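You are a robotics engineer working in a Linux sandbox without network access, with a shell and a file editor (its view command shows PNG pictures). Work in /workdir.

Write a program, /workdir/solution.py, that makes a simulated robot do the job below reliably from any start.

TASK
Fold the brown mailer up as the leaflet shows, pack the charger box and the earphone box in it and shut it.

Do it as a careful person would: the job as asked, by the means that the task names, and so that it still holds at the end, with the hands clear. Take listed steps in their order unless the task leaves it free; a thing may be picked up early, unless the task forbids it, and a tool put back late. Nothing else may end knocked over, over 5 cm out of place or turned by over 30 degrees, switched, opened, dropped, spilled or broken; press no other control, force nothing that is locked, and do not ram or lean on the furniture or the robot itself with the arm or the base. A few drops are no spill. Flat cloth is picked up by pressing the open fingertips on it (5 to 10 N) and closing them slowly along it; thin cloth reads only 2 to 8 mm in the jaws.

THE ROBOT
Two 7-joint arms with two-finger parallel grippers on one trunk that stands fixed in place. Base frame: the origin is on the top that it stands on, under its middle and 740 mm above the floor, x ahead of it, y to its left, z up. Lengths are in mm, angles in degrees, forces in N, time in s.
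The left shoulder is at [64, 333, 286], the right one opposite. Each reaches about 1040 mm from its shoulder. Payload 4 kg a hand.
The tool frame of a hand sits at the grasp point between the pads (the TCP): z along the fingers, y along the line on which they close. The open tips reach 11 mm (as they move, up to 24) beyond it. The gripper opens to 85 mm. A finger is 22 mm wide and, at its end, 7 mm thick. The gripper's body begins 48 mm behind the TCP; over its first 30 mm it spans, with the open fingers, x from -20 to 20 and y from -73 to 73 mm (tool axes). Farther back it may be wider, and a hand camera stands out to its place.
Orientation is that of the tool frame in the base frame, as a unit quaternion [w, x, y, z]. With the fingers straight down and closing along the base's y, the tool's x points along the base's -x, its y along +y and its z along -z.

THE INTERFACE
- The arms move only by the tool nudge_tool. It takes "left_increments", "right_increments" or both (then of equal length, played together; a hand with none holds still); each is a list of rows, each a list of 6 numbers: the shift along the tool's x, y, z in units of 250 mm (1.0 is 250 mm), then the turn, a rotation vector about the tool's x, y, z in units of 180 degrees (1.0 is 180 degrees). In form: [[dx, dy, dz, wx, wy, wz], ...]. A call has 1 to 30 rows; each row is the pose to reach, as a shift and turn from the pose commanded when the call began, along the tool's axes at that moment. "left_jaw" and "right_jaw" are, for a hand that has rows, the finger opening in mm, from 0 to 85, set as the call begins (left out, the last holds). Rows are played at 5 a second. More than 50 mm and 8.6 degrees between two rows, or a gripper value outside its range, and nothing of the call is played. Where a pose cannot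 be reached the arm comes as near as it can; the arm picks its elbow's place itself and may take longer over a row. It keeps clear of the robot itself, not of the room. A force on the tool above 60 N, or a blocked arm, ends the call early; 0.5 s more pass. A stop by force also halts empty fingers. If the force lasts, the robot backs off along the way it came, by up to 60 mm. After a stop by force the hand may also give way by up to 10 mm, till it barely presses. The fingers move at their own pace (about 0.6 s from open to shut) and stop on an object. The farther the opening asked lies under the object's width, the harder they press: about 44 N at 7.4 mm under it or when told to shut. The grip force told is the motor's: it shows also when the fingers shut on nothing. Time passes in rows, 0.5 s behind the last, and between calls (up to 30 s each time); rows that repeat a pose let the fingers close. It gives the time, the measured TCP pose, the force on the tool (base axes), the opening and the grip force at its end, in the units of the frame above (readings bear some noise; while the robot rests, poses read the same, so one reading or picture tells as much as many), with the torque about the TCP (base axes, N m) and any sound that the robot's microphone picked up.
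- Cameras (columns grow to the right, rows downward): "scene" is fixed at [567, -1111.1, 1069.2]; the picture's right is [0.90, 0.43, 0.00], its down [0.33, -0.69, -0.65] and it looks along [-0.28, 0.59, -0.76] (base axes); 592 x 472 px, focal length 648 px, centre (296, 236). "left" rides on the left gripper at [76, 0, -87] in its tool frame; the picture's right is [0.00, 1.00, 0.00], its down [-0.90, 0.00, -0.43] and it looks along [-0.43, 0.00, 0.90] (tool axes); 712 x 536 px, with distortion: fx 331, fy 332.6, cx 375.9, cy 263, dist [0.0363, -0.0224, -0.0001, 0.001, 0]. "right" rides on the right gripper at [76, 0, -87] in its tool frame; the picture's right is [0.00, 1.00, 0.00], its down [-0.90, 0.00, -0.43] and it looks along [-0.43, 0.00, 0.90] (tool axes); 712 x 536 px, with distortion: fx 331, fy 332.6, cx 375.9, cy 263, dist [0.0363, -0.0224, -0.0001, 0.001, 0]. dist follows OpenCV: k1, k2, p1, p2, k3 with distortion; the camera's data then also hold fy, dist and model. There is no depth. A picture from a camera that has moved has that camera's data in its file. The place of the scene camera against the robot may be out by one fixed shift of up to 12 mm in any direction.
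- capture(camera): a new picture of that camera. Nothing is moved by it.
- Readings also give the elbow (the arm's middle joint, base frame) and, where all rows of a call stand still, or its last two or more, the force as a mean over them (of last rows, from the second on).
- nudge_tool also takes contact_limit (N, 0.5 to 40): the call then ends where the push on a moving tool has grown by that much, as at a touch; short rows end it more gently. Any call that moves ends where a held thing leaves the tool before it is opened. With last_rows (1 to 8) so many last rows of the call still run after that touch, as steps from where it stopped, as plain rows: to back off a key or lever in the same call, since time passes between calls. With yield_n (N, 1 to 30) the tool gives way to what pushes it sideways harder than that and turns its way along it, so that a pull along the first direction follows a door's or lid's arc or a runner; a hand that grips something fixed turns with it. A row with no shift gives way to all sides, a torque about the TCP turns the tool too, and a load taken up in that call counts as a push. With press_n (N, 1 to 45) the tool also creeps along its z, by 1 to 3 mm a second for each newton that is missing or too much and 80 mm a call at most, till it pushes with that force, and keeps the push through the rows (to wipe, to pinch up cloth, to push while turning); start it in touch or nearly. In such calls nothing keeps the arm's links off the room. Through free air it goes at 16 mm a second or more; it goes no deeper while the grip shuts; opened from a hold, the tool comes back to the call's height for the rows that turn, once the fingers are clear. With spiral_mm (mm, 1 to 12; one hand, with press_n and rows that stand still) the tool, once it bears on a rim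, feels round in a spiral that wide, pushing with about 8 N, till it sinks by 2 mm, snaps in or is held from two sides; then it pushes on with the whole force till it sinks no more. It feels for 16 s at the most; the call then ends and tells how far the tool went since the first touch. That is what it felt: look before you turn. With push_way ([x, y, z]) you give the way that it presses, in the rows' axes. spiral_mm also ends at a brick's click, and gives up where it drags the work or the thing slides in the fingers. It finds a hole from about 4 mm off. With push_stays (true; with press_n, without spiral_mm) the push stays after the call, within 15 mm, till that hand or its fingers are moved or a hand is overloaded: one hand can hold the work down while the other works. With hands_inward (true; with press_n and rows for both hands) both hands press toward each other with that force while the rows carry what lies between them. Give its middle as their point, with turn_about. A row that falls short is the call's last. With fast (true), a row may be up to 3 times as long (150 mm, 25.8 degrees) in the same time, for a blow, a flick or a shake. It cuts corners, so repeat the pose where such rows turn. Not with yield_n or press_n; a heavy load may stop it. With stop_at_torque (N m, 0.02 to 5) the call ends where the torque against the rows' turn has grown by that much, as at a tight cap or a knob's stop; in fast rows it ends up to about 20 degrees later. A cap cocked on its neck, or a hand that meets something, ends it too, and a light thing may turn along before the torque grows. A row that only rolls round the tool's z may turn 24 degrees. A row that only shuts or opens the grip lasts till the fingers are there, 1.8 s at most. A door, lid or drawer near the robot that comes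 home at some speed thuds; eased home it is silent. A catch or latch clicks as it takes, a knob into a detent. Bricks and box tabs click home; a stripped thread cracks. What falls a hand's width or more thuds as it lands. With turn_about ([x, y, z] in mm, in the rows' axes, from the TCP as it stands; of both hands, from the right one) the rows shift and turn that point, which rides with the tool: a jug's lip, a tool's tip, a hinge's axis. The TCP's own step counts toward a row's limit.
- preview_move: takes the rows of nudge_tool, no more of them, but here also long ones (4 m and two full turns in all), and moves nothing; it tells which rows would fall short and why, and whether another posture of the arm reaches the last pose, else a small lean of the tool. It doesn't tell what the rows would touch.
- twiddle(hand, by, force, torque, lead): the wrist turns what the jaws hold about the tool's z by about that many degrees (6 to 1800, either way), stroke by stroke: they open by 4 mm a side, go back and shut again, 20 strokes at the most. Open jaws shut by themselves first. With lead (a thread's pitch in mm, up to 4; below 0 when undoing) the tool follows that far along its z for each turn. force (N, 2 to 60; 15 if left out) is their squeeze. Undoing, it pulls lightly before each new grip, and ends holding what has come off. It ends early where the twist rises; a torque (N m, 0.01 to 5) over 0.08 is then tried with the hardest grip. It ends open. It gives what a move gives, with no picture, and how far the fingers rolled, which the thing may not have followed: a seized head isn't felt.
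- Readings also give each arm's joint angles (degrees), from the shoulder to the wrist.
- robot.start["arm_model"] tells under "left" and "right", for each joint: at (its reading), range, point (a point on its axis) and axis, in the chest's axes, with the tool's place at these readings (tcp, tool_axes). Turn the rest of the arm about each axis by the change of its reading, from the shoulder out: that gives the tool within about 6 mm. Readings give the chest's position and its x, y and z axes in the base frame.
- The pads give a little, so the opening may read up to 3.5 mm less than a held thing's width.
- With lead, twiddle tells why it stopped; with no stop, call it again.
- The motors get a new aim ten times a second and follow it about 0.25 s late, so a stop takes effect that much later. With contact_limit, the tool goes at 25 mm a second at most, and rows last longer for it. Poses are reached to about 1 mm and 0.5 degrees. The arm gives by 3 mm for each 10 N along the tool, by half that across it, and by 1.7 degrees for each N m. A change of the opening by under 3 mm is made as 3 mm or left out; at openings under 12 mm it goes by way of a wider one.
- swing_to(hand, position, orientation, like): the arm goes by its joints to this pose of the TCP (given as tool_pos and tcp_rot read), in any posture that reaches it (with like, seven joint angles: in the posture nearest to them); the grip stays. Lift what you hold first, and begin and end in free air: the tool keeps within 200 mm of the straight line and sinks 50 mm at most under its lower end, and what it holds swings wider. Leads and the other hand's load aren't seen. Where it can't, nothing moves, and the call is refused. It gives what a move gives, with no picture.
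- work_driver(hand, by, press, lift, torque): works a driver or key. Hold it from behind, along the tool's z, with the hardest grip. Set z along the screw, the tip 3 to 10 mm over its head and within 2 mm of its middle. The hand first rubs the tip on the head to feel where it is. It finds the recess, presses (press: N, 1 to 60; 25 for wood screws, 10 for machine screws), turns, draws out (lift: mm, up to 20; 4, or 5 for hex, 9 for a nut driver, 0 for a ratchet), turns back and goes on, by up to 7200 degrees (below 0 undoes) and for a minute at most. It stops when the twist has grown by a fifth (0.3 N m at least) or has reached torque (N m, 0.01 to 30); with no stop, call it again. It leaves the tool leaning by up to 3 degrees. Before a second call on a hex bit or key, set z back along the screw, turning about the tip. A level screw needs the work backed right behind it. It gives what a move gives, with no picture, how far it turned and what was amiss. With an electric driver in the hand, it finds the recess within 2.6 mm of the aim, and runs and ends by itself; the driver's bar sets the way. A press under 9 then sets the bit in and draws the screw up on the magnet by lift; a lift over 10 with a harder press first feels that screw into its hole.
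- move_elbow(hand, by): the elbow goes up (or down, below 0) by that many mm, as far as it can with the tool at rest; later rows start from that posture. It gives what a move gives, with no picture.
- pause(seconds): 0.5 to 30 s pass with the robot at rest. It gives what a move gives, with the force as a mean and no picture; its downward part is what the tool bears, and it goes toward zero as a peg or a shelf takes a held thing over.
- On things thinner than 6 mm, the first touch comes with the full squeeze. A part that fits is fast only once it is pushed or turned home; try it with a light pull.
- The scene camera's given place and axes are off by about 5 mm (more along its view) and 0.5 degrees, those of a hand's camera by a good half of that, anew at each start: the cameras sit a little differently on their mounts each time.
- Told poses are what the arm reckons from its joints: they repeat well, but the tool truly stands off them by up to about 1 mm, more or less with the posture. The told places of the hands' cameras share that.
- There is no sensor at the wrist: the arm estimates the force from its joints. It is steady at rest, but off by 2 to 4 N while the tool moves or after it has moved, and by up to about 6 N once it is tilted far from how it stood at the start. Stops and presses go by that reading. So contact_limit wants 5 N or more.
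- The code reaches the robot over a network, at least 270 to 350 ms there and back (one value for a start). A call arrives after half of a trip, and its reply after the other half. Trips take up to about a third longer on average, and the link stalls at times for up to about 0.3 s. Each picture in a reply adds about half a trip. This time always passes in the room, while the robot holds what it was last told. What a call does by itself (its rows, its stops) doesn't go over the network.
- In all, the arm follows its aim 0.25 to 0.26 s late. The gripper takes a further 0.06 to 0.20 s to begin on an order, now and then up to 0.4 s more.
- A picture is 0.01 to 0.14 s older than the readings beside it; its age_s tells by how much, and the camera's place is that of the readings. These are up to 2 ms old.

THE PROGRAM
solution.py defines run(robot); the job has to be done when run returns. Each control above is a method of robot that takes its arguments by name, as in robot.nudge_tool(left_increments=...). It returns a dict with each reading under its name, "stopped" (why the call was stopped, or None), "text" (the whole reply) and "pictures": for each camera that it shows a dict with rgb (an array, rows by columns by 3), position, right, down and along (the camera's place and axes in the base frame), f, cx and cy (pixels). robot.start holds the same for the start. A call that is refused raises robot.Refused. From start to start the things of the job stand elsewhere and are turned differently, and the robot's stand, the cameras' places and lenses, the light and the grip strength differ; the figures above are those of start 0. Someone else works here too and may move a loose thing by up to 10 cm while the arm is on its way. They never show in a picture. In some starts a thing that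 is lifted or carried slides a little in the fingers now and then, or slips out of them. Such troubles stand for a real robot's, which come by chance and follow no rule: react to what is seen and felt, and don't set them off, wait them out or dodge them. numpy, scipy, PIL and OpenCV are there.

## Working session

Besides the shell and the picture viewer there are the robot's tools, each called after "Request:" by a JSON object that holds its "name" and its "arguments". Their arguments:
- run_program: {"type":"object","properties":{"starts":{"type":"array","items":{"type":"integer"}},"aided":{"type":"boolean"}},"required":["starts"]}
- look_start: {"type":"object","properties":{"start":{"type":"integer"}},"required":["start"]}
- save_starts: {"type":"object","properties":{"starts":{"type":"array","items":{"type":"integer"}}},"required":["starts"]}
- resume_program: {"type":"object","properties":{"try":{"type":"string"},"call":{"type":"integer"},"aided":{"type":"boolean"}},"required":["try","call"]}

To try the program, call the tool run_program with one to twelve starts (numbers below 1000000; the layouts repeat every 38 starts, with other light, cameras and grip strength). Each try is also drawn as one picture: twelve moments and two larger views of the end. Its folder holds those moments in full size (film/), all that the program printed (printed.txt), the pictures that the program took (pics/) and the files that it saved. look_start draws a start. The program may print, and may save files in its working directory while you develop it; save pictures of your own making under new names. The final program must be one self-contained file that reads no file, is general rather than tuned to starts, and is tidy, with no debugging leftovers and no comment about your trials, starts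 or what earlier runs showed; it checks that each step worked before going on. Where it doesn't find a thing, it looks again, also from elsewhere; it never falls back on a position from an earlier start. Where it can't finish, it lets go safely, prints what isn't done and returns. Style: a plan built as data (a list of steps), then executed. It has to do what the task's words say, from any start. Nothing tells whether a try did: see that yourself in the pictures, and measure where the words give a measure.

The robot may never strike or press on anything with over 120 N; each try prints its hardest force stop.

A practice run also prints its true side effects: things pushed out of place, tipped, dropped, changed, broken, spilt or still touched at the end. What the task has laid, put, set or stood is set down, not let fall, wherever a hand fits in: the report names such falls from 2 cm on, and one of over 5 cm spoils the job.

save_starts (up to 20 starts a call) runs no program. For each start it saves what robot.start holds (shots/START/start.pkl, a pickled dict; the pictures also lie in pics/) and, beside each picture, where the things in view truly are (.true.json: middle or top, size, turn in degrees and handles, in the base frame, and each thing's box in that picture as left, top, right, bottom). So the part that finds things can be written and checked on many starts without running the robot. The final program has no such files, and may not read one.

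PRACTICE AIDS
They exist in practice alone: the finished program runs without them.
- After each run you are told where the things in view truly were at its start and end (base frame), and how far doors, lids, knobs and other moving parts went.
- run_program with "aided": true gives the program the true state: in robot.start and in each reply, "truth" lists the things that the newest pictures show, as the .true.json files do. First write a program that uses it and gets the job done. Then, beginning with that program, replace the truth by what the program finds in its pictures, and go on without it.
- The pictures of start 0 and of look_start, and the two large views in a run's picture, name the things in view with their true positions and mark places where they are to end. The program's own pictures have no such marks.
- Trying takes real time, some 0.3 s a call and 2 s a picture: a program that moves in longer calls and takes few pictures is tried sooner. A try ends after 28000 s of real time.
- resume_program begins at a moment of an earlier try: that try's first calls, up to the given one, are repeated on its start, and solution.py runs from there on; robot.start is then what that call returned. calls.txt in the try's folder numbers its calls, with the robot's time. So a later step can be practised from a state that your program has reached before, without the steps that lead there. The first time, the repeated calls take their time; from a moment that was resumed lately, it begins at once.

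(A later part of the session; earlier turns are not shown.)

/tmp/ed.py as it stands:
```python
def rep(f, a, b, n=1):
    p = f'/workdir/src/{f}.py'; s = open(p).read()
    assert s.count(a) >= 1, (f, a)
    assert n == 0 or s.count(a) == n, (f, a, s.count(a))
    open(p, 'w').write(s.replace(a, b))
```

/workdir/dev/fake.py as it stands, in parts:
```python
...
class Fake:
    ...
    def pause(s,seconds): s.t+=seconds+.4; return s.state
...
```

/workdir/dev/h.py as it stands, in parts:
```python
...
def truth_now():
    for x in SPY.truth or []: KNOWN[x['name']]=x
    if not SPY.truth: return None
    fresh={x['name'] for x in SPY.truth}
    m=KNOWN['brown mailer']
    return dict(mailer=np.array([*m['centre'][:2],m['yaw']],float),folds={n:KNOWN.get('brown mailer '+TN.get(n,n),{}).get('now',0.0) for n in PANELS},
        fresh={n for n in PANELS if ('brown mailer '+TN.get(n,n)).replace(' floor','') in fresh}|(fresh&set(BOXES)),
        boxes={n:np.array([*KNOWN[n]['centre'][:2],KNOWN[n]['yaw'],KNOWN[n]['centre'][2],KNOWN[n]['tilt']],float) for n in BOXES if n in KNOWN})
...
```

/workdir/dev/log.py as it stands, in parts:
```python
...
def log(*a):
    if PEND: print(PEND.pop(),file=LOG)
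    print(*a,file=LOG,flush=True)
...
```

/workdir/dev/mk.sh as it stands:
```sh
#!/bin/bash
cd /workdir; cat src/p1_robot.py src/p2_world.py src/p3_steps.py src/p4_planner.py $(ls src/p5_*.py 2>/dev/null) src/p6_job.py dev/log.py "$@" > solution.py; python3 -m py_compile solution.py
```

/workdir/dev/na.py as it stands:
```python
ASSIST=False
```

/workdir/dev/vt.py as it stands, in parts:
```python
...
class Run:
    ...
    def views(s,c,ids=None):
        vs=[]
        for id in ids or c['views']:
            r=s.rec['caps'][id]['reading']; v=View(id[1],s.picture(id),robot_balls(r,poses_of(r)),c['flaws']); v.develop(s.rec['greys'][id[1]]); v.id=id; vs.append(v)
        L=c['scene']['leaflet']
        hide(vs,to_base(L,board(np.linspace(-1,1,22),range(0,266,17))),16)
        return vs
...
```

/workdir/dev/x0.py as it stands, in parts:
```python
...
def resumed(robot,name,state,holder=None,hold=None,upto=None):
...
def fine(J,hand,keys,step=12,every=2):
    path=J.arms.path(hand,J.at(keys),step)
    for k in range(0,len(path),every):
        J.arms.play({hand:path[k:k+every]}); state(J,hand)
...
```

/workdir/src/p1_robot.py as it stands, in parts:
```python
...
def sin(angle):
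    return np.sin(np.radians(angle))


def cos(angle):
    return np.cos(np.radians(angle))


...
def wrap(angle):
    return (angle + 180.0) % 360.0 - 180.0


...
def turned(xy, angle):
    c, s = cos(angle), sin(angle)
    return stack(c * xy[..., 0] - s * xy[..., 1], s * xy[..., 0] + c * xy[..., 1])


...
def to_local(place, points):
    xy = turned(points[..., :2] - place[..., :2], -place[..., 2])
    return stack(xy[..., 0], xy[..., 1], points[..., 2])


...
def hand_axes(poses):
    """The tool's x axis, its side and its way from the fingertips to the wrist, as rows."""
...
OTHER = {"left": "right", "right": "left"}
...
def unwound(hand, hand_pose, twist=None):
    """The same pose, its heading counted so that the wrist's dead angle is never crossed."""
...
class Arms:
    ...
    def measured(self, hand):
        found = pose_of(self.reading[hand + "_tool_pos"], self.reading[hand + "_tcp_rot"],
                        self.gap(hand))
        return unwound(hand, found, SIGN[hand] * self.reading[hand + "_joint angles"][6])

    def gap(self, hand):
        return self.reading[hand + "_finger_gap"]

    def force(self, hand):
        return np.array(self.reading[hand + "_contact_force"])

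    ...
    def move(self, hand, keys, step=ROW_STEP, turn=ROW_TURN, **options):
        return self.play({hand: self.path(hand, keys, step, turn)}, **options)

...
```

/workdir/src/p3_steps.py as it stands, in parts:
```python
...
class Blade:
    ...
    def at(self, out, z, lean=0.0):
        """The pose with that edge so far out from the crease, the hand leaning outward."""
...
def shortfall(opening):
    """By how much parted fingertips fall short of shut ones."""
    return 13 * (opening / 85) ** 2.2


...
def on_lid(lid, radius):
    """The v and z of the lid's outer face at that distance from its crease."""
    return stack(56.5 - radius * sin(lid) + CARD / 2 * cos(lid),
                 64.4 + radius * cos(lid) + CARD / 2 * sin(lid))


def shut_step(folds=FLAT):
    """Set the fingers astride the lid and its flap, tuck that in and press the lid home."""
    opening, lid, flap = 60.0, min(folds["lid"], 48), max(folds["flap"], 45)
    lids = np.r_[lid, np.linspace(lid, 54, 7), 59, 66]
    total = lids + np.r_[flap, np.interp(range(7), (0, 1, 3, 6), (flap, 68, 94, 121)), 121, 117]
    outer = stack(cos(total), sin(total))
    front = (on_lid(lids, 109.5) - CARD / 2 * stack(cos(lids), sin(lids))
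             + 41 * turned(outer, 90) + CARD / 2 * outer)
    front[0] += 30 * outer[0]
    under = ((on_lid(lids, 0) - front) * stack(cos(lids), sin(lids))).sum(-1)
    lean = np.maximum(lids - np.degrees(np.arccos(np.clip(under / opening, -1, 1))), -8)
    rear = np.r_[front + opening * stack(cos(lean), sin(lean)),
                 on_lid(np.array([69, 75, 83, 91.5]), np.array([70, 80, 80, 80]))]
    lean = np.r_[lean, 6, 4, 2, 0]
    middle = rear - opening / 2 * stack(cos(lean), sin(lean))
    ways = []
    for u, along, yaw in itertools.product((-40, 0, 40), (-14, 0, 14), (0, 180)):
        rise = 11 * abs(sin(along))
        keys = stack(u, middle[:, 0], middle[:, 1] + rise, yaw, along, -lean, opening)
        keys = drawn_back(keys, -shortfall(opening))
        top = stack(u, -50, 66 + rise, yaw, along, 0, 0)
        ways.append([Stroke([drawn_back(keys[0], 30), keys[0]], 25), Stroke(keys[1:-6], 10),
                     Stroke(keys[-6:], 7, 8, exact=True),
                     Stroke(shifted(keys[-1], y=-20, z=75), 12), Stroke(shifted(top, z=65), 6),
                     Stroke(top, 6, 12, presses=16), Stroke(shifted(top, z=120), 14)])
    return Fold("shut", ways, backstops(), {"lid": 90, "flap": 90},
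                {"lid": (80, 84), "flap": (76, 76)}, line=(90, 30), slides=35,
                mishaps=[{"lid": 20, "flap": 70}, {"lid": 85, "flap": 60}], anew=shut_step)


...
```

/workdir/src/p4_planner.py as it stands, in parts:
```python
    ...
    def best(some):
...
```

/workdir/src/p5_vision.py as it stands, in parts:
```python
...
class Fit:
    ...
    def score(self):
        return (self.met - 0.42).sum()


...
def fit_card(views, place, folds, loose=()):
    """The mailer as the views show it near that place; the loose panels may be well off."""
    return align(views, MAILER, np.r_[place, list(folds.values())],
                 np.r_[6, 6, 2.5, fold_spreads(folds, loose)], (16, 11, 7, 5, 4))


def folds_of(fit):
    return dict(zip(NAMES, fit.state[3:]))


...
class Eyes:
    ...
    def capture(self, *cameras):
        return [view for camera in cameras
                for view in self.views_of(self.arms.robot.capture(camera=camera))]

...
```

```bash
cd /workdir; python3 -c "
from PIL import Image
d='runs/052_start172/pics/'
ims=[Image.open(d+n) for n in ('468_left.png','469_right.png','478_right.png','480_right.png')]
W=Image.new('RGB',(1424,1072))
for k,i in enumerate(ims): W.paste(i,((k%2)*712,(k//2)*536))
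W.save('/tmp/v.png')"; sed -n '465,485p' runs/052_start172/calls.txt | cut -c1-200; cat dev/log.py; ls dev
```

```text
# ---- dev logging
import time as _time
np.set_printoptions(precision=1, suppress=True, linewidth=220)
LOG=open('log.txt','w')
PEND=[]
def log(*a):
    if PEND: print(PEND.pop(),file=LOG)
    print(*a,file=LOG,flush=True)
_play=Arms.play
def _logged(self,paths,*a,**k):
    r=_play(self,paths,*a,**k)
    if "robot's body" in self.reading['text']:
        B={h:posture(h,self.measured(h))[0] for h in HANDS}; G=norm(B['left'][:,None]-B['right'])-RADII[:,None]-RADII
        log('   BODY mutual',G.min(),np.unravel_index(G.argmin(),G.shape),'stand',[stand_gap(B[h]) for h in HANDS],[(self.measured(h),np.array(self.reading[h+'_joint angles']),B[h][ELBOW]-self.reading[h+'_elbow']) for h in HANDS])
    if PEND:
        for h in paths:
            if norm(self.lag(h))>1.4: PEND[0]+=' lag%s'%np.round(self.lag(h),1)
        print(PEND.pop(),file=LOG,flush=True)
    return r
Arms.play=_logged
SH={'right inner wall':'Ri','right wall top':'Rt','right outer wall':'Ro','right front ear':'Rfe','right back ear':'Rbe','right lid wing':'Rw','left inner wall':'Li','left wall top':'Lt','left outer wall':'Lo','left front ear':'Lfe','left back ear':'Lbe','left lid wing':'Lw','front wall':'F','back wall':'B','lid':'Lid','tuck flap':'T'}
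def tstr(r):
    out=[]
    for x in sorted(r.get('truth',[]) or [],key=lambda x:SH.get(x['name'][13:],'')):
        n=x['name']
        if n=='brown mailer': out.append('M%d,%d,%d y%d t%d'%(*x['centre'],x['yaw'],x['tilt']))
        elif n[13:] in SH and abs(x['now'])>=1: out.append('%s=%d'%(SH[n[13:]],x['now']))
    return ' '.join(out)
class Spy:
    def __init__(s,r): s.r=r; s.start=r.start; s.Refused=r.Refused; s.n=0; s.truth=r.start.get('truth')
    def __getattr__(s,name):
        f=getattr(s.r,name)
        def call(**k):
            r=f(**k); s.n+=1
            if r.get('truth'): s.truth=r['truth']
            if name=='swing_to': log('   SWING',k['hand'],np.array(k['like']),'->',np.array(r[k['hand']+'_joint angles']),np.array(r[k['hand']+'_tool_pos'])-k['position'],r['time_s'],r['stopped'])
            if name in('nudge_tool','pause','move_elbow'):
                hs=[h for h in HANDS if h+'_increments' in k]
                fs=' '.join('%s[%d %d %d]'%(h[0],*r[h+'_contact_force']) for h in HANDS)
                extra=[l for l in r['text'].split('\n') if 'reach' in l or 'short' in l]
                if PEND: print(PEND.pop(),file=LOG,flush=True)
                PEND.append(' '.join(map(str,('  #%d %.0fs'%(s.n,r['time_s']),name[:5],''.join(h[0].upper()+str(len(k[h+'_increments']))+' g%.1f'%r[h+'_finger_gap'] for h in hs),fs,tstr(r),r['stopped'] or '',r.get('sound') or '',*extra))))
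            return r
        return call
a0.py
a1.py
a2.py
a3.py
a4.py
a5.py
e1.py
e2.py
e3.py
e4.py
e5.py
e6.py
e7.py
ev.py
fake.py
final.py
h.py
lay.pkl
lay.py
lay2.py
lg.sh
lib.py
lib0.py
log.py
mk.sh
na.py
seq.py
vis0.py
vt.py
wk.sh
x0.py
x1.py
x2.py
x3.py
```

View /tmp/v.png

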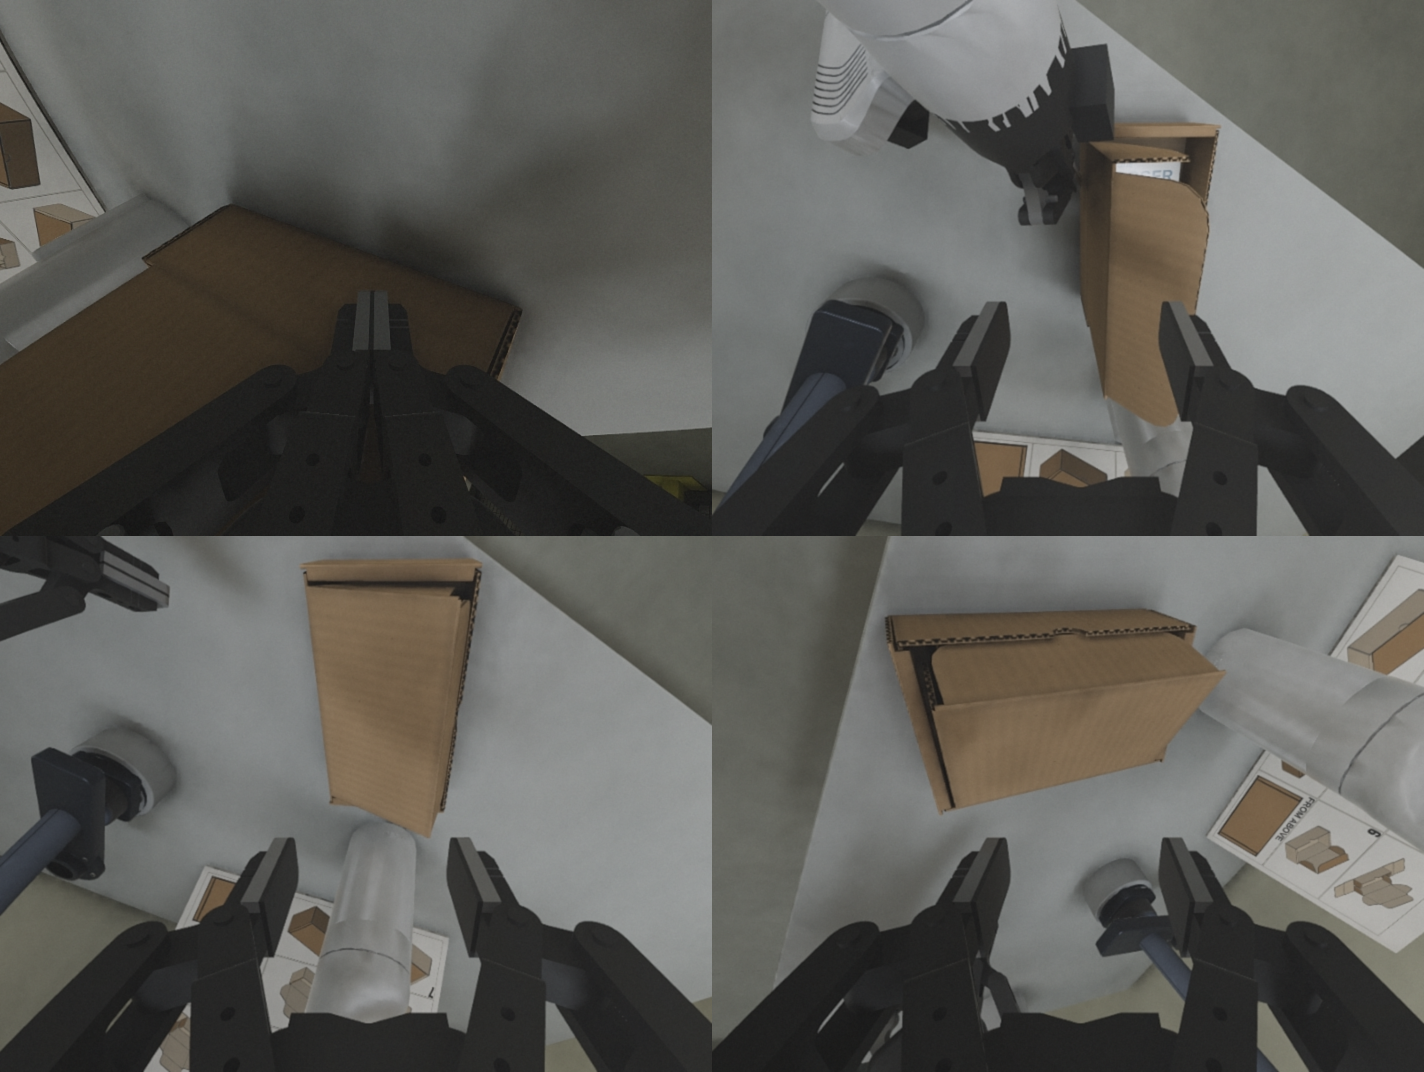

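```bash
cd /workdir; sed -n '433,440p' runs/052_start172/calls.txt | cut -c1-160; cat > dev/x4.py <<'EOF'
CASES={'052_start172':(420,435,'right',[50,69.6,42,90,32.9,19,0],(40,0,0),[-1.3,-.7,.1]),
       '052_start179':(None,437,'left',[-50,68.4,42,90,-19,32.9,0],(-40,14,180),[0,0,0])}
def case(robot):
    import glob,re
    t=robot.start['time_s']; best=None
    for name,c in CASES.items():
        for l in open('/workdir/runs/%s/log.txt'%name):
            m=re.match(r'  #(\d+) (\d+)s',l)
            if m and int(m[1])==c[1]+1 and (best is None or abs(int(m[2])-t-1.5)<best[0]): best=abs(int(m[2])-t-1.5),name
    name=best[1]; c=CASES[name]
    st=max(int(re.findall(r'\d+',f)[-1]) for f in glob.glob('/workdir/runs/%s/state_*.pkl'%name))
    J,S=resumed(robot,name,st,None,None,1)
    [SPY.capture(camera=x) for x in ('scene',)]; SPY.pause(seconds=0.5)
    J.scene.mailer=truth_now()['mailer']+c[5]
    hand=c[2]; J.held=OTHER[hand],np.array(c[3],float); J.anchor=unwound(OTHER[hand],J.at(J.held[1]))
    log(name,J.scene.mailer)
    return J,hand,c[4]
def state(J,hand,tag=''):
    T=truth_now(); m=J.arms.measured(hand); loc=to_local(T['mailer'],m[:3]); f=turned(J.arms.force(hand),-T['mailer'][2]); F=T['folds']
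    ax=hand_axes(m); g=J.arms.gap(hand); tips=[to_local(T['mailer'],m[:3]+ax[2]*shortfall(g)+s*ax[1]*g/2) for s in (1,-1)]; tips.sort(key=lambda p:p[1])
    L=F['lid']+F['back wall']-90; tot=L+F['flap']
    cr=np.array([56.5-109.5*sin(L),64.4+109.5*cos(L)]); tip=cr+56*np.array([-sin(tot),cos(tot)])
    log('      ',tag,'M',to_local(J.scene.mailer,np.r_[T['mailer'][:2],0])[:2],'%.1f'%wrap(T['mailer'][2]-J.scene.mailer[2]),'front',tips[0][1:],'rear',tips[1][1:],'g%.0f'%g,'f',f,round(J.arms.force(hand)[2],1),'L=%.1f T=%.1f F=%.1f Lw=%.0f Rw=%.0f'%(L,F['flap'],F['front wall'],F['left wing'],F['right wing']),'flap tip',tip)
def way_of(step,want):
    k=list(itertools.product((-40, 0, 40), (-14, 0, 14), (0, 180))).index(want); return step.ways[k]
def run(robot):
    J,hand,want=case(robot); w=way_of(shut_step(),want)
    J.arms.move(hand,J.at(w[0].keys),25); J.arms.move(hand,J.at(w[1].keys[:-2]),10); state(J,hand)
    fine(J,hand,w[1].keys[-2:],10,2); log('closing')
    fine(J,hand,w[2].keys,7,1)
EOF
dev/mk.sh dev/na.py dev/h.py dev/x0.py dev/x4.py; grep -n "^ *43[3-6]\b" runs/052_start172/calls.txt | cut -c1-200; head -5 runs/052_start172/calls.txt | cut -c1-200
```

```text
433 982.5 s capture
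434 983.0 s capture
435 983.5 s capture
436 985.3 s nudge_tool
437 990.4 s nudge_tool
438 993.9 s nudge_tool
439 995.2 s nudge_tool
440 997.3 s nudge_tool
433:433 982.5 s capture
434:434 983.0 s capture
435:435 983.5 s capture
436:436 985.3 s nudge_tool
1 4.7 s nudge_tool
2 9.2 s nudge_tool
3 9.5 s capture
4 10.0 s capture
5 10.5 s capture
```

Request:
{"name": "resume_program", "arguments": {"try": "052_start172", "call": 435, "aided": true}}

```text
start 172: the program ran to its end; ended at 1008 s after 20 calls; force stops 0; side effects: ml box front is still touched; ml box lid is still touched; picture: runs/053_start172/film.png
truly, at the start (base frame, mm): brown mailer middle [191.0, -136.0, 2.0], turned 112.0 degrees; charger box middle [234.0, -558.0, 10.0], turned 132.0 degrees; brown mailer inside top [187.0, -138.0, 3.0], turned 112.0 degrees; earphone box middle [72.0, 166.0, 9.0], turned -34.0 degrees; brown mailer front wall middle [273.0, -104.0, 2.0], turned to 0.0 degrees (shut 90.0, open 0.0); brown mailer left front ear middle [316.0, -216.0, 2.0], turned to -0.0 degrees (shut 90.0, open 0.0); brown mailer right front ear middle [227.0, 7.0, 2.0], turned to -0.0 degrees (shut 90.0, open 0.0); brown mailer left outer wall middle [239.0, -257.0, 2.0], turned to -0.0 degrees (shut 90.0, open 0.0); brown mailer left wall top middle [252.0, -290.0, 2.0], turned to 0.0 degrees (shut 90.0, open 0.0); brown mailer left inner wall middle [264.0, -322.0, 2.0], turned to 0.0 degrees (shut 90.0, open 0.0); brown mailer right outer wall middle [143.0, -16.0, 2.0], turned to -0.0 degrees (shut 90.0, open 0.0)
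truly, at the end (base frame, mm): brown mailer middle [254.0, -221.0, 2.0], turned 27.0 degrees; brown mailer lid middle [253.0, -221.0, 63.0], turned to 90.2 degrees (shut 90.0, open 0.0); brown mailer right wall top middle [338.0, -178.0, 64.0], turned to 94.0 degrees (shut 90.0, open 0.0); brown mailer right lid wing middle [330.0, -181.0, 40.0], turned to 92.1 degrees (shut 90.0, open 0.0); brown mailer tuck flap middle [278.0, -269.0, 34.0], turned to 89.5 degrees (shut 90.0, open 0.0); brown mailer front wall middle [280.0, -272.0, 33.0], turned to 89.5 degrees (shut 90.0, open 0.0); brown mailer right front ear middle [353.0, -206.0, 32.0], turned to 89.5 degrees (shut 90.0, open 0.0); brown mailer right inner wall middle [335.0, -179.0, 33.0], turned to 85.4 degrees (shut 90.0, open 0.0); brown mailer back wall middle [228.0, -171.0, 33.0], turned to 90.9 degrees (shut 90.0, open 0.0); brown mailer right outer wall middle [341.0, -176.0, 33.0], turned to 89.6 degrees (shut 90.0, open 0.0); brown mailer left wall top middle [169.0, -264.0, 64.0], turned to 93.4 degrees (shut 90.0, open 0.0); brown mailer left inner wall middle [172.0, -263.0, 33.0], turned to 85.9 degrees (shut 90.0, open 0.0); brown mailer left front ear middle [184.0, -293.0, 32.0], turned to 89.5 degrees (shut 90.0, open 0.0); brown mailer left outer wall middle [166.0, -266.0, 33.0], turned to 89.6 degrees (shut 90.0, open 0.0)
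truly, parts that move: brown mailer front wall turns from 90 (shut) to 0 (open) degrees: 0 at the start, 0 to 146.5 on the way, 89.5 at the end; brown mailer left front ear turns from 90 (shut) to 0 (open) degrees: -0 at the start, -27.9 to 153.2 on the way, 89.5 at the end; brown mailer right front ear turns from 90 (shut) to 0 (open) degrees: -0 at the start, -27.9 to 159.8 on the way, 89.5 at the end; brown mailer left outer wall turns from 90 (shut) to 0 (open) degrees: -0 at the start, -0 to 90 on the way, 89.6 at the end; brown mailer left wall top turns from 90 (shut) to 0 (open) degrees: 0 at the start, -1 to 98.7 on the way, 93.4 at the end; brown mailer left inner wall turns from 90 (shut) to 0 (open) degrees: 0 at the start, 0 to 109.4 on the way, 85.9 at the end; brown mailer right outer wall turns from 90 (shut) to 0 (open) degrees: -0 at the start, -1 to 90.4 on the way, 89.6 at the end; brown mailer left back ear turns from 90 (shut) to 0 (open) degrees: 0 at the start, -57.7 to 157.8 on the way, 89.5 at the end
```

```bash
cd /workdir; grep -v '^  #' runs/053_start172/log.txt | cut -c1-220
```

```text
052_start172 [ 239.7 -200.7   30.1]
        M [1.2 3.6] -0.1 front [-40.1 123.7] rear [ 19.7 114.8] g60 f [ 0.9 -1.4] 2.6 L=39.4 T=96.4 F=90.3 Lw=91 Rw=92 flap tip [-52.  108.9]
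        M [0.9 4.9] -0.1 front [-45. 106.] rear [ 15.7 102.3] g61 f [-0.1 -3.8] 3.3 L=48.1 T=103.7 F=90.3 Lw=91 Rw=92 flap tip [-51.5  88.2]
        M [0.9 4.9] -0.1 front [-43.8  88.4] rear [17.  91.1] g61 f [ 1.4 -3.8] 2.2 L=56.5 T=113.8 F=90.3 Lw=91 Rw=92 flap tip [-44.2  69.6]
closing
        M [0.9 4.9] -0.1 front [-45.2  80.9] rear [15.1 88.8] g61 f [-0.2 -2.4] 2.3 L=60.1 T=114.3 F=90.3 Lw=91 Rw=92 flap tip [-43.9  63.3]
        M [1.2 3.6] -0.1 front [-45.6  74.5] rear [13.9 86.9] g61 f [-0.7 -0. ] 0.7 L=63.4 T=113.1 F=90.3 Lw=91 Rw=92 flap tip [-44.8  57.5]
        M [1.8 4.4] -0.1 front [-48.4  69.3] rear [10.  86.1] g61 f [-0.1 -0.8] 0.7 L=65.7 T=110.7 F=90.3 Lw=91 Rw=92 flap tip [-46.8  53.6]
        M [0.6 0.5] -0.1 front [-50.3  71.9] rear [ 9.2 86.8] g61 f [0.3 2. ] 1.4 L=65.1 T=107.8 F=90.3 Lw=91 Rw=92 flap tip [-49.7  54.9]
        M [ 0.7 -5.4] -0.1 front [-50.5  76.6] rear [ 9.2 88.5] g61 f [-1.1  1.7] 1.9 L=63.8 T=105.8 F=90.1 Lw=91 Rw=92 flap tip [-51.9  57.7]
        M [  1.3 -10.3] -1.1 front [-51.  81.] rear [ 8.8 89.9] g60 f [-1.5  1. ] 0.4 L=62.7 T=105.1 F=89.3 Lw=91 Rw=92 flap tip [-52.6  59.9]
        M [  1.9 -15.3] -1.1 front [-51.9  84.3] rear [ 7.6 90.7] g60 f [-1.   0.8] -0.8 L=62.4 T=104.8 F=89.0 Lw=91 Rw=92 flap tip [-52.9  60.5]
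        M [  1.6 -19.8] -2.1 front [-52.5  85.2] rear [ 7.7 90.7] g60 f [-0.8  2. ] 2.3 L=62.5 T=104.5 F=88.7 Lw=91 Rw=92 flap tip [-53.2  60.4]
        M [  2.2 -24.7] -3.1 front [-53.5  84.3] rear [ 6.7 88.7] g60 f [-0.9  1.6] 4.3 L=64.7 T=104.2 F=88.6 Lw=91 Rw=92 flap tip [-53.3  56.2]
        M [  2.2 -24.7] -3.1 front [-54.7  79.2] rear [ 5.6 82.7] g60 f [ 0.8 -0.2] 3.8 L=71.5 T=102.7 F=88.6 Lw=91 Rw=92 flap tip [-53.   43.4]
        M [  2.2 -24.7] -3.1 front [-56.4  74.8] rear [ 3.9 77.2] g60 f [0.  0.1] 3.2 L=77.8 T=100.0 F=88.8 Lw=91 Rw=92 flap tip [-52.7  31.6]
        M [  2.2 -24.7] -3.1 front [-56.6  69.7] rear [ 3.8 71.1] g60 f [-1.4 -1.1] 3.2 L=84.5 T=95.6 F=89.0 Lw=91 Rw=92 flap tip [-52.4  18.9]
        M [  2.2 -24.7] -3.1 front [-57.   65.2] rear [ 3.7 65.3] g61 f [-1.5 -1.8] 4.5 L=91.1 T=89.5 F=89.4 Lw=91 Rw=92 flap tip [-52.4   6.3]
```

```bash
cd /workdir; cp -r src /tmp/src_052; cat > /tmp/e.py <<'EOF'
exec(open('/tmp/ed.py').read())
rep('p3_steps','''                 on_lid(np.array([69, 75, 83, 91.5]), np.array([70, 80, 80, 80]))]
    lean = np.r_[lean, 6, 4, 2, 0]
''','''                 on_lid(np.array([72, 78, 85, 91.5]), np.array([46, 52, 57, 60]))]
    lean = np.r_[lean, 11, 7, 1, -5]
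''')
EOF
python3 /tmp/e.py; dev/mk.sh dev/na.py dev/h.py dev/x0.py dev/x4.py; sed -n 305,334p src/p6_job.py; grep -n "def read_card" -A42 src/p5_vision.py
```

```text
            place = find_card(views, folds_of(fit), scene.mailer, 160,
                              scene.mailer[2] + np.arange(-50, 51, 5.0))
            if place is not None:
                fit = max(fit, read_card(views, place, scene.folds, guesses), key=Fit.score)
        if fit.share() > SOUND:
            scene.mailer, scene.folds = fit.state[:3], folds_of(fit)
        return fit

    def confirm(self, views, tolerance):
        """Make sure that the mailer still lies about where it was last seen."""
        expected = self.scene.mailer
        fit = self.see_mailer(views)
        if fit.score() < -10 or norm((self.scene.mailer - expected) * [1, 1, 2]) > tolerance:
            raise Halt("the mailer has been moved")

    def inspect(self, hand, names=(), guesses=({},)):
        """Look at those panels, from elsewhere if need be, till their folds are known."""
        views, stances = [], []
        for _ in range(3):
            targets = [self.card_marks(names or PANELS), self.card_marks()]
            stances.append(self.view_from(hand, targets, stances))
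            views += self.look(hand) if views else self.look("scene", hand)
            fit = self.see_mailer(views, guesses)
            if fit.share() > SOUND + 0.1 and fit.doubt[:2].max() < 1.2 and fit.lead > 8:
                return
        if fit.share() <= SOUND:
            raise Halt("the mailer wasn't found where it should be")

    def spot_box(self, views, name, centre, reach):
        """Look for a box on the table in these views.  Returns whether it was found."""
420:def read_card(views, place, folds, guesses):
421-    """The best fit for these guesses at the folds; the first is the likeliest."""
422-    fits = [fit_card(views, place, {**folds, **guess}, guess) for guess in guesses]
423-    scores = np.array([fit.score() + 4 * (fit is fits[0]) for fit in fits])
424-    best = fits[scores.argmax()]
425-    rivals = [np.abs(fit.state - best.state)[3:].max() > 15 for fit in fits]
426-    return replace(best, lead=scores.max() - scores[rivals].max(initial=-999))
427-
428-
429-BOX_TURNS = np.arange(0, 180, 10.0)
430-BOX_STARTS = [(0, 0), (0, -20), (0, 20), (-18, 0), (18, 0), (0, 90)]     # shift along it, turn
431-
432-
433-def find_packed(views, name, mailer, others):
434-    """The place of a box in the tray, beside those others, in the mailer's frame, or None."""
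435-    top = lattice(BOXES[name][:2] / 2 - 3, (9, 5), BOXES[name][2] + CARD)
436-    places, scores = search(views, "not brown", top, top[:0], mailer, 90, BOX_TURNS, 4)
437-    places = np.c_[to_local(mailer, places)[:, :2], places[:, 2] - mailer[2]]
438-    scores[(np.abs(to_base(places[:, None], top)[..., :2]) > TRAY[:2]).any((1, 2))] = -9
439-    for other in others:
440-        scores[norm(places[:, :2] - other[:2]) < 48] = -9
441-    log('   packed', name, places[scores.argmax()], '%.2f' % scores.max())
442-    return places[scores.argmax()] if scores.max() > 0.25 else None
443-
444-
445-def find_box(views, name, centre, reach, allowed):
446-    """The place of a box that lies flat on the table, or None."""
447-    half, top = BOXES[name][:2] / 2, BOXES[name][2]
448-    look = "teal" if name == "earphone box" else "printed white"
449-    inside = np.r_[lattice(half - 7, (7, 4), top), lattice(half - 7, (5, 3), 0)]
450-    places, scores = search(views, look, inside, along_sides(rectangle(half + 26, top / 2), 30)[0],
451-                            centre, reach, BOX_TURNS, 4)
452-    scores[~allowed(places)] = -9
453-    shape, fits = Solid(box_faces(name), 6), []
454-    for _ in range(3):
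455-        place, score = places[scores.argmax()], scores.max()
456-        scores[norm(places[:, :2] - place[:2]) < 45] = -9
457-        for along, turn in BOX_STARTS * bool(score > 0.2):
458-            guess = place + np.r_[along * cos(place[2]), along * sin(place[2]), turn]
459-            fit = align(views, shape, guess, np.array([10, 10, 15]), (12, 10, 7, 5, 3))
460-            fits.append((fit.met.sum() / (len(fit.met) + 15) + 0.6 * score, fit))
461-            if fit.share() > 0.8:
462-                break
```

Request:
{"name": "resume_program", "arguments": {"try": "052_start172", "call": 435, "aided": true}}

```text
start 172: the program ran to its end; ended at 1005 s after 16 calls; force stops 0; side effects: ml box lid is still touched; picture: runs/054_start172/film.png
truly, at the start (base frame, mm): brown mailer middle [191.0, -136.0, 2.0], turned 112.0 degrees; charger box middle [234.0, -558.0, 10.0], turned 132.0 degrees; brown mailer inside top [187.0, -138.0, 3.0], turned 112.0 degrees; earphone box middle [72.0, 166.0, 9.0], turned -34.0 degrees; brown mailer front wall middle [273.0, -104.0, 2.0], turned to 0.0 degrees (shut 90.0, open 0.0); brown mailer left front ear middle [316.0, -216.0, 2.0], turned to -0.0 degrees (shut 90.0, open 0.0); brown mailer right front ear middle [227.0, 7.0, 2.0], turned to -0.0 degrees (shut 90.0, open 0.0); brown mailer left outer wall middle [239.0, -257.0, 2.0], turned to -0.0 degrees (shut 90.0, open 0.0); brown mailer left wall top middle [252.0, -290.0, 2.0], turned to 0.0 degrees (shut 90.0, open 0.0); brown mailer left inner wall middle [264.0, -322.0, 2.0], turned to 0.0 degrees (shut 90.0, open 0.0); brown mailer right outer wall middle [143.0, -16.0, 2.0], turned to -0.0 degrees (shut 90.0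, open 0.0)
truly, at the end (base frame, mm): brown mailer middle [243.0, -204.0, 2.0], turned 28.0 degrees; brown mailer lid middle [243.0, -204.0, 62.0], turned to 91.2 degrees (shut 90.0, open 0.0); brown mailer right wall top middle [327.0, -159.0, 64.0], turned to 94.0 degrees (shut 90.0, open 0.0); brown mailer back wall middle [217.0, -155.0, 33.0], turned to 91.2 degrees (shut 90.0, open 0.0); brown mailer right lid wing middle [318.0, -162.0, 39.0], turned to 92.1 degrees (shut 90.0, open 0.0); brown mailer right back ear middle [312.0, -132.0, 31.0], turned to 89.5 degrees (shut 90.0, open 0.0); brown mailer tuck flap middle [269.0, -251.0, 32.0], turned to 88.4 degrees (shut 90.0, open 0.0); brown mailer front wall middle [270.0, -254.0, 33.0], turned to 89.2 degrees (shut 90.0, open 0.0); brown mailer right front ear middle [342.0, -187.0, 32.0], turned to 89.5 degrees (shut 90.0, open 0.0); brown mailer right inner wall middle [323.0, -161.0, 33.0], turned to 85.4 degrees (shut 90.0, open 0.0); brown mailer right outer wall middle [330.0, -157.0, 33.0], turned to 89.6 degrees (shut 90.0, open 0.0); brown mailer left lid wing middle [166.0, -244.0, 39.0], turned to 90.6 degrees (shut 90.0, open 0.0); brown mailer left wall top middle [159.0, -249.0, 64.0], turned to 93.4 degrees (shut 90.0, open 0.0); brown mailer left inner wall middle [163.0, -247.0, 33.0], turned to 85.9 degrees (shut 90.0, open 0.0); brown mailer left outer wall middle [156.0, -251.0, 33.0], turned to 89.6 degrees (shut 90.0, open 0.0)
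truly, parts that move: brown mailer front wall turns from 90 (shut) to 0 (open) degrees: 0 at the start, 0 to 90.3 on the way, 89.2 at the end; brown mailer left front ear turns from 90 (shut) to 0 (open) degrees: -0 at the start, -0 to -0 on the way, -0 at the end; brown mailer right front ear turns from 90 (shut) to 0 (open) degrees: -0 at the start, -0 to 89.5 on the way, 89.5 at the end; brown mailer left outer wall turns from 90 (shut) to 0 (open) degrees: -0 at the start, -0 to 89.6 on the way, 89.6 at the end; brown mailer left wall top turns from 90 (shut) to 0 (open) degrees: 0 at the start, 0 to 93.5 on the way, 93.4 at the end; brown mailer left inner wall turns from 90 (shut) to 0 (open) degrees: 0 at the start, 0 to 85.9 on the way, 85.9 at the end; brown mailer right outer wall turns from 90 (shut) to 0 (open) degrees: -0 at the start, -0 to 89.6 on the way, 89.6 at the end; brown mailer right back ear turns from 90 (shut) to 0 (open) degrees: 89.5 at the start, 89.5 to 89.5 on the way, 89.5 at the end
```

```bash
cd /workdir; grep -v '^  #' runs/054_start172/log.txt | cut -c1-220
```

```text
052_start172 [ 239.7 -200.7   30.1]
        M [0.4 4.1] -0.1 front [-40.7 123.9] rear [ 19.1 115. ] g60 f [ 1.2 -1.1] 2.8 L=39.5 T=95.9 F=90.3 Lw=91 Rw=92 flap tip [-52.5 109. ]
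        M [0.4 4.1] -0.1 front [-43.9 105.6] rear [ 16.8 101.9] g61 f [-1.4 -3.8] 3.3 L=48.2 T=104.2 F=90.3 Lw=91 Rw=92 flap tip [-51.1  87.8]
        M [0.4 4.1] -0.1 front [-42.7  88.7] rear [18.  91.2] g61 f [ 0.4 -3.8] 2.1 L=56.5 T=114.7 F=90.3 Lw=91 Rw=92 flap tip [-43.4  69.5]
closing
        M [0.4 4.1] -0.1 front [-44.4  80.6] rear [15.9 88.3] g61 f [-0.1 -1.8] 2.1 L=60.3 T=114.6 F=90.3 Lw=91 Rw=92 flap tip [-43.6  62.9]
        M [0.4 4.1] -0.1 front [-45.8  74.4] rear [13.7 86.8] g61 f [-1.6 -1.3] 1.1 L=63.6 T=113.4 F=90.3 Lw=91 Rw=92 flap tip [-44.5  57.2]
        M [0.4 4.1] -0.1 front [-47.5  69. ] rear [10.9 85.9] g61 f [-1. -1.] 0.5 L=65.9 T=111.3 F=90.3 Lw=91 Rw=92 flap tip [-46.2  53.2]
        M [0.4 4.1] -0.1 front [-51.1  70.4] rear [ 9.3 82.5] g62 f [-0.5 -2. ] 5.3 L=69.9 T=106.0 F=90.3 Lw=91 Rw=92 flap tip [-50.3  46.2]
        M [-0.1  3.2] -0.1 front [-52.4  70.4] rear [ 8.3 80.5] g62 f [-0.8  2.1] 4.4 L=72.3 T=103.6 F=90.2 Lw=91 Rw=92 flap tip [-51.8  41.8]
        M [0.6 0.5] -0.1 front [-53.9  70.3] rear [ 6.1 78.1] g60 f [-1.7 -0.2] 3.9 L=76.2 T=101.5 F=90.0 Lw=91 Rw=92 flap tip [-52.1  34.6]
        M [ 1.  -0.9] -1.1 front [-54.3  70.7] rear [ 6.  74.9] g60 f [-0.3  1.4] 2.3 L=80.1 T=99.1 F=89.9 Lw=91 Rw=92 flap tip [-52.2  27.2]
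        M [ 1.7 -3.6] -1.1 front [-56.2  70.3] rear [ 4.3 71.6] g60 f [-0.3  0.1] 3.0 L=84.2 T=96.1 F=89.7 Lw=91 Rw=92 flap tip [-52.1  19.5]
        M [ 1.2 -4.5] -2.1 front [-57.1  69.9] rear [ 2.6 65. ] g60 f [-1.1  0.1] 2.3 L=92.4 T=88.4 F=89.2 Lw=91 Rw=92 flap tip [-52.1   3.8]
```

```bash
cd /workdir; grep -n "slides\|missed" src/*.py; cat dev/vt.py | head -60; grep -n "def fit_card" -A22 src/p5_vision.py; grep -n "^class Fit" -A22 src/p5_vision.py
```

```text
src/p1_robot.py:317:                missed = max(norm((self.told[hand] - paths[hand][row - 1])[:3]) for hand in paths)
src/p1_robot.py:318:                if missed > 12 or row < count and not excuses:
src/p3_steps.py:34:    slides: float = 0.0     # how far it may draw the mailer forward
src/p3_steps.py:438:                {"lid": (80, 84), "flap": (76, 76)}, line=(90, 30), slides=35,
src/p4_planner.py:74:    feet = np.r_[footing(step.before), FLOOR_CORNERS - [0, step.slides, 0], [(0, step.rests, 0)]]
src/p6_job.py:17:        self.missed = False  # whether the working fingers last shut on too little card
src/p6_job.py:200:                self.missed = self.arms.gap(hand) < stroke.grips
src/p6_job.py:201:                if self.missed:
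src/p6_job.py:520:        scene.mailer = to_base(scene.mailer, np.array([0, -step.slides / 2, scene.mailer[2]]))
src/p6_job.py:587:        return not self.missed and all(
import sys,time,pickle,json,glob
for f in ('p1_robot','p2_world','p3_steps','p4_planner','p5_vision'): exec(open(f'/workdir/src/{f}.py').read())
np.set_printoptions(precision=1,suppress=True,linewidth=200)
def log(*a): print(*a)
KS=(38,39,40,41,42,43,45,46,48,49,51,53)
def poses_of(r): return {h:pose_of(r[h+'_tool_pos'],r[h+'_tcp_rot'],r[h+'_finger_gap']) for h in HANDS}
def survey_views(k):
    data,truth=pickle.load(open(f'/workdir/runs/041_start{k}/data.pkl','rb'))
    flaws={c:np.zeros(6) for c in CAMERAS}
    views=[View(c,p,robot_balls(r,poses_of(r)),flaws) for c,p,r in data]
    for c in CAMERAS:
        w=plain_grey([v for v in views if v.camera==c])
        for v in views:
            if v.camera==c: v.develop(w); v.white=w
    return views,{n:np.array([*t['centre'][:2],t['yaw']]) for n,t in truth.items() if 'centre' in t and 'yaw' in t}
def sheet(ims,cols,w=356):
    ims=[cv2.resize(np.uint8(np.clip(i,0,255)),(w,w*3//4),interpolation=cv2.INTER_AREA) for i in ims]
    while len(ims)%cols: ims.append(ims[0]*0)
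    cv2.imwrite('/tmp/v.png',np.vstack([np.hstack(ims[i:i+cols]) for i in range(0,len(ims),cols)])[:,:,::-1])
def draw(v,shape,state,im=None,col=(0,255,255)):
    im=np.ascontiguousarray(np.uint8(np.clip(v.rgb*1.3,0,255))) if im is None else im
    P=shape.edges(state)[0]; px,ok=v.shows(P); ok&=shape.open_to(state,v.position)
    for p in px[ok]: cv2.circle(im,tuple(np.int32(np.round(p*8))),8,col,-1,cv2.LINE_AA,3)
    return im
def perr(a,b,mod=360): return None if a is None or b is None else np.r_[a[:2]-b[:2],(a[2]-b[2]+mod/2)%mod-mod/2]

from PIL import Image
class Run:
    def __init__(s,name):
        s.dir=f'/workdir/runs/{name}'; s.rec=pickle.load(open(s.dir+'/rec.pkl','rb')); s.calls=s.rec['calls']
        ids=sorted(s.rec['caps']); files=sorted(glob.glob(s.dir+'/pics/*.png'),key=lambda f:(int(f.split('/')[-1].split('_')[0]),f))
        s.files={i:f[:-4] for i,f in zip(ids,files)}; assert all(f.endswith(i[1]) for i,f in s.files.items())
    def picture(s,id):
        f=s.files[id]; p=json.load(open(f+'.json')); p['rgb']=np.array(Image.open(f+'.png').convert('RGB')); return p
    def views(s,c,ids=None):
        vs=[]
        for id in ids or c['views']:
            r=s.rec['caps'][id]['reading']; v=View(id[1],s.picture(id),robot_balls(r,poses_of(r)),c['flaws']); v.develop(s.rec['greys'][id[1]]); v.id=id; vs.append(v)
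        L=c['scene']['leaflet']
        hide(vs,to_base(L,board(np.linspace(-1,1,22),range(0,266,17))),16)
        return vs
def tstate(c): return np.r_[c['truth']['mailer'],[c['truth']['folds'][n] for n in NAMES]]

def overlay(v,state,w=520,h=400,shape=None,reach=3):
    shape=shape or MAILER
    P=shape.edges(state)[0]; px=v.project(P)[0]
    rows,found,normals,scale,cl=matches(v,shape,state,reach); rim=shape.sight(state,v.position)[1].any(-1)[rows]
    q=px[rows] if len(rows)>5 else np.array([[0,0],v.rgb.shape[1::-1]])
    lo=q.min(0)-12; hi=q.max(0)+12; k=min(w/(hi-lo)[0],h/(hi-lo)[1]); o=(lo+hi)/2-np.array([w,h])/2/k
    im=cv2.warpAffine(np.uint8(np.clip(v.rgb*(150/np.percentile(v.rgb,70)),0,255)),np.array([[k,0,-k*o[0]],[0,k,-k*o[1]]]),(w,h),flags=cv2.INTER_CUBIC)
    f=lambda p:tuple(np.int32(np.round((p-o)*k*8)))
    for i,fo,c,r in zip(rows,found,cl,rim):
        if c>0.5: cv2.line(im,f(px[i]),f(fo),(255,255,0),1,cv2.LINE_AA,3)
        cv2.circle(im,f(px[i]),10,((0,255,255) if c>0.5 else (255,0,0)) if r else ((0,255,0) if c>0.5 else (255,0,255)),-1,cv2.LINE_AA,3)
    cv2.putText(im,str(getattr(v,'id','')),(4,14),0,0.5,(255,0,0),1)
    return im
def tile(ims,cols):
    ims=list(ims)
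    while len(ims)%cols: ims.append(ims[0]*0)
    cv2.imwrite('/tmp/v.png',np.vstack([np.hstack(ims[i:i+cols]) for i in range(0,len(ims),cols)])[:,:,::-1])
410:def fit_card(views, place, folds, loose=()):
411-    """The mailer as the views show it near that place; the loose panels may be well off."""
412-    return align(views, MAILER, np.r_[place, list(folds.values())],
413-                 np.r_[6, 6, 2.5, fold_spreads(folds, loose)], (16, 11, 7, 5, 4))
414-
415-
416-def folds_of(fit):
417-    return dict(zip(NAMES, fit.state[3:]))
418-
419-
420-def read_card(views, place, folds, guesses):
421-    """The best fit for these guesses at the folds; the first is the likeliest."""
422-    fits = [fit_card(views, place, {**folds, **guess}, guess) for guess in guesses]
423-    scores = np.array([fit.score() + 4 * (fit is fits[0]) for fit in fits])
424-    best = fits[scores.argmax()]
425-    rivals = [np.abs(fit.state - best.state)[3:].max() > 15 for fit in fits]
426-    return replace(best, lead=scores.max() - scores[rivals].max(initial=-999))
427-
428-
429-BOX_TURNS = np.arange(0, 180, 10.0)
430-BOX_STARTS = [(0, 0), (0, -20), (0, 20), (-18, 0), (18, 0), (0, 90)]     # shift along it, turn
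431-
432-
294:class Fit:
295-    state: np.ndarray
296-    doubt: np.ndarray       # the standard error of each figure of the state
297-    met: np.ndarray         # how well each edge point that was looked for was found, from 0 to 1
298-    lead: float = 0.0       # by how much its score beats that of any other reading
299-
300-    def share(self):
301-        return self.met.sum() / (len(self.met) + 2)
302-
303-    def score(self):
304-        return (self.met - 0.42).sum()
305-
306-
307-def align(views, shape, guess, spread, reaches, cameras=()):
308-    """Fit a shape's state to the edges in the views; those cameras' flaws are fitted too."""
309-    free, flaws = np.flatnonzero(spread), views[0].flaws
310-    scales = np.concatenate([spread[free], *(FLAW_SPREAD[camera] for camera in cameras)])
311-    figures = np.concatenate([0 * free, *(flaws[camera] for camera in cameras)]) / scales
312-
313-    def state_of(figures):
314-        change, state = figures * scales, guess.astype(float)
315-        state[free] += change[:len(free)]
316-        flaws.update(zip(cameras, change[len(free):].reshape(-1, 6)))
```

```bash
cd /workdir; cat > /tmp/t.py <<'EOF'
exec(open('/workdir/dev/vt.py').read())
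G=[{'lid':90*s,'flap':43+47*s} for s in (1,.75,.5,.25,0)]+[{"lid": 20, "flap": 70}, {"lid": 85, "flap": 60},{"lid":63,"flap":105},{"lid":76,"flap":101}]
for name in sorted(glob.glob('/workdir/runs/052*'))+['x/051_start166','x/051_start161']:
    R=Run(name.split('/')[-1])
    for c in R.calls:
        if c['kind']=='see' and c['step']=='shut' and c['args'] and len(c['args'][0])>3:
            vs=R.views(c); out=[]
            for g in G:
                f=fit_card(vs,c['scene']['mailer'],{**c['scene']['folds'],**g},g); F=folds_of(f); out.append('%d/%d:%.0f'%(F['lid'],F['flap'],f.score()))
            print(name[-8:],[v.id[0] for v in vs],'true %d/%d'%(c['truth']['folds']['lid'],c['truth']['folds']['flap']),' '.join(out),flush=True)
EOF
python3 /tmp/t.py
```

```text
start172 [443, 444] true 62/104 81/89:-42 68/72:-32 49/65:-41 30/53:-61 7/41:-97 26/66:-65 81/61:-12 72/97:-29 74/94:-22
start172 [443, 444, 446] true 62/104 89/86:198 60/76:153 49/75:74 22/47:65 0/48:50 16/67:73 89/85:197 60/104:235 87/101:204
start173 [449, 450] true 91/88 92/95:138 74/91:68 43/74:10 22/60:37 -6/37:62 19/79:39 92/68:136 57/103:85 87/101:147
start173 [449, 450, 454] true 91/88 85/89:222 84/88:198 46/55:28 21/64:47 9/38:51 22/77:41 86/76:216 79/92:142 85/89:220
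start174 [418, 419] true 91/88 88/87:119 80/94:79 30/67:31 23/54:45 -6/42:33 19/70:30 90/85:101 79/105:64 81/101:60
start176 [429, 430] true 91/88 85/89:148 81/92:140 34/88:40 8/57:64 -6/41:44 8/59:68 85/88:149 81/93:139 83/101:111
start177 [501, 502] true 91/88 88/86:187 58/102:82 40/67:68 18/52:44 -3/39:58 18/67:56 88/86:185 76/102:121 84/99:117
start178 [434, 435] true 91/88 89/95:108 82/88:133 31/88:89 18/47:4 1/44:29 14/65:-3 86/62:124 83/105:112 83/101:114
start178 [453, 454] true 91/88 90/91:-16 88/72:157 46/66:-48 19/55:-79 3/43:-70 18/69:-78 92/62:40 81/82:135 88/84:202
start179 [446, 447] true 46/67 93/90:-136 72/60:-100 49/48:-106 16/52:-124 8/43:-132 14/69:-130 92/60:-133 72/103:-102 75/98:-107
start179 [462, 463] true 36/63 87/88:-81 69/69:-22 36/63:71 24/54:-78 3/43:-78 20/64:-78 82/53:-89 66/107:32 75/103:-79
start179 [477, 478] true 34/63 95/91:-91 77/65:-96 39/68:-133 24/58:-143 2/42:-151 21/64:-122 91/60:-107 80/105:-99 90/106:-91
start179 [477, 478, 482] true 34/63 92/90:-180 77/65:-163 42/67:-180 23/58:-204 0/42:-219 23/62:-184 92/61:-221 82/99:-175 91/106:-171
start179 [477, 478, 482, 486] true 37/64 81/82:-270 81/80:-223 44/60:-218 23/49:-291 0/43:-339 24/63:-307 79/46:-222 65/102:-314 80/95:-263
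start179 [509, 510] true 91/88 89/90:92 77/76:40 49/73:18 16/57:19 8/42:15 17/78:16 91/59:76 63/104:30 88/102:95
start180 [473, 474] true 91/88 89/86:109 59/102:44 41/94:46 14/63:2 -5/47:14 18/67:16 88/83:98 59/102:46 86/90:96
start182 [451, 452] true 91/88 88/85:214 57/102:70 26/59:79 18/51:55 2/35:77 15/65:56 88/85:213 78/100:129 87/97:189
start183 [445, 446] true 91/88 85/88:132 84/88:145 31/86:64 18/51:41 -2/43:54 16/66:40 85/65:115 82/96:97 84/99:140
start166 [448, 449] true 80/97 86/83:86 85/84:83 69/93:64 19/54:23 -5/42:33 20/85:41 87/83:84 85/105:84 86/101:84
start161 [593, 594] true 38/71 96/91:-139 64/93:-140 48/63:-124 16/56:-150 -2/40:-171 14/68:-169 90/45:-138 52/99:-105 76/98:-159
start161 [602, 603] true 34/68 87/87:-124 74/78:-106 44/65:-97 24/46:-120 2/43:-127 19/61:-129 78/59:-108 60/87:-109 73/90:-117
start161 [611, 612] true 35/60 86/90:-203 56/78:-113 46/67:-107 22/39:-149 1/48:-179 16/62:-155 78/60:-161 53/104:-153 76/100:-190
start161 [622, 623] true 29/69 79/94:-118 71/77:-97 48/68:-98 26/50:-114 0/42:-127 23/70:-108 80/60:-99 69/102:-117 80/97:-115
start161 [636, 637] true 28/57 94/84:-125 76/67:-93 41/77:-84 23/62:-46 -15/43:-97 23/62:-57 80/64:-85 79/109:-110 80/100:-99
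start161 [644, 645] true 37/71 88/90:-113 68/79:-129 42/65:-120 26/67:-143 7/42:-120 24/67:-121 86/65:-104 63/125:-120 75/101:-123
start161 [654, 655] true 17/55 86/88:-161 65/77:-129 42/68:-122 15/63:-93 -3/40:-130 19/71:-122 80/64:-138 67/99:-139 77/94:-144
start161 [676, 677] true 29/68 93/89:96 67/76:53 37/59:45 28/70:128 6/42:35 28/71:128 93/69:50 67/102:102 90/92:94
start161 [694, 695] true 74/102 75/97:135 58/87:-7 40/77:-19 17/54:26 -5/43:34 9/67:30 79/83:24 63/100:-32 75/104:114
start161 [704, 705] true 84/94 83/85:96 63/65:22 37/64:-1 17/64:8 -1/43:10 16/65:9 84/60:73 57/109:21 83/102:90
```

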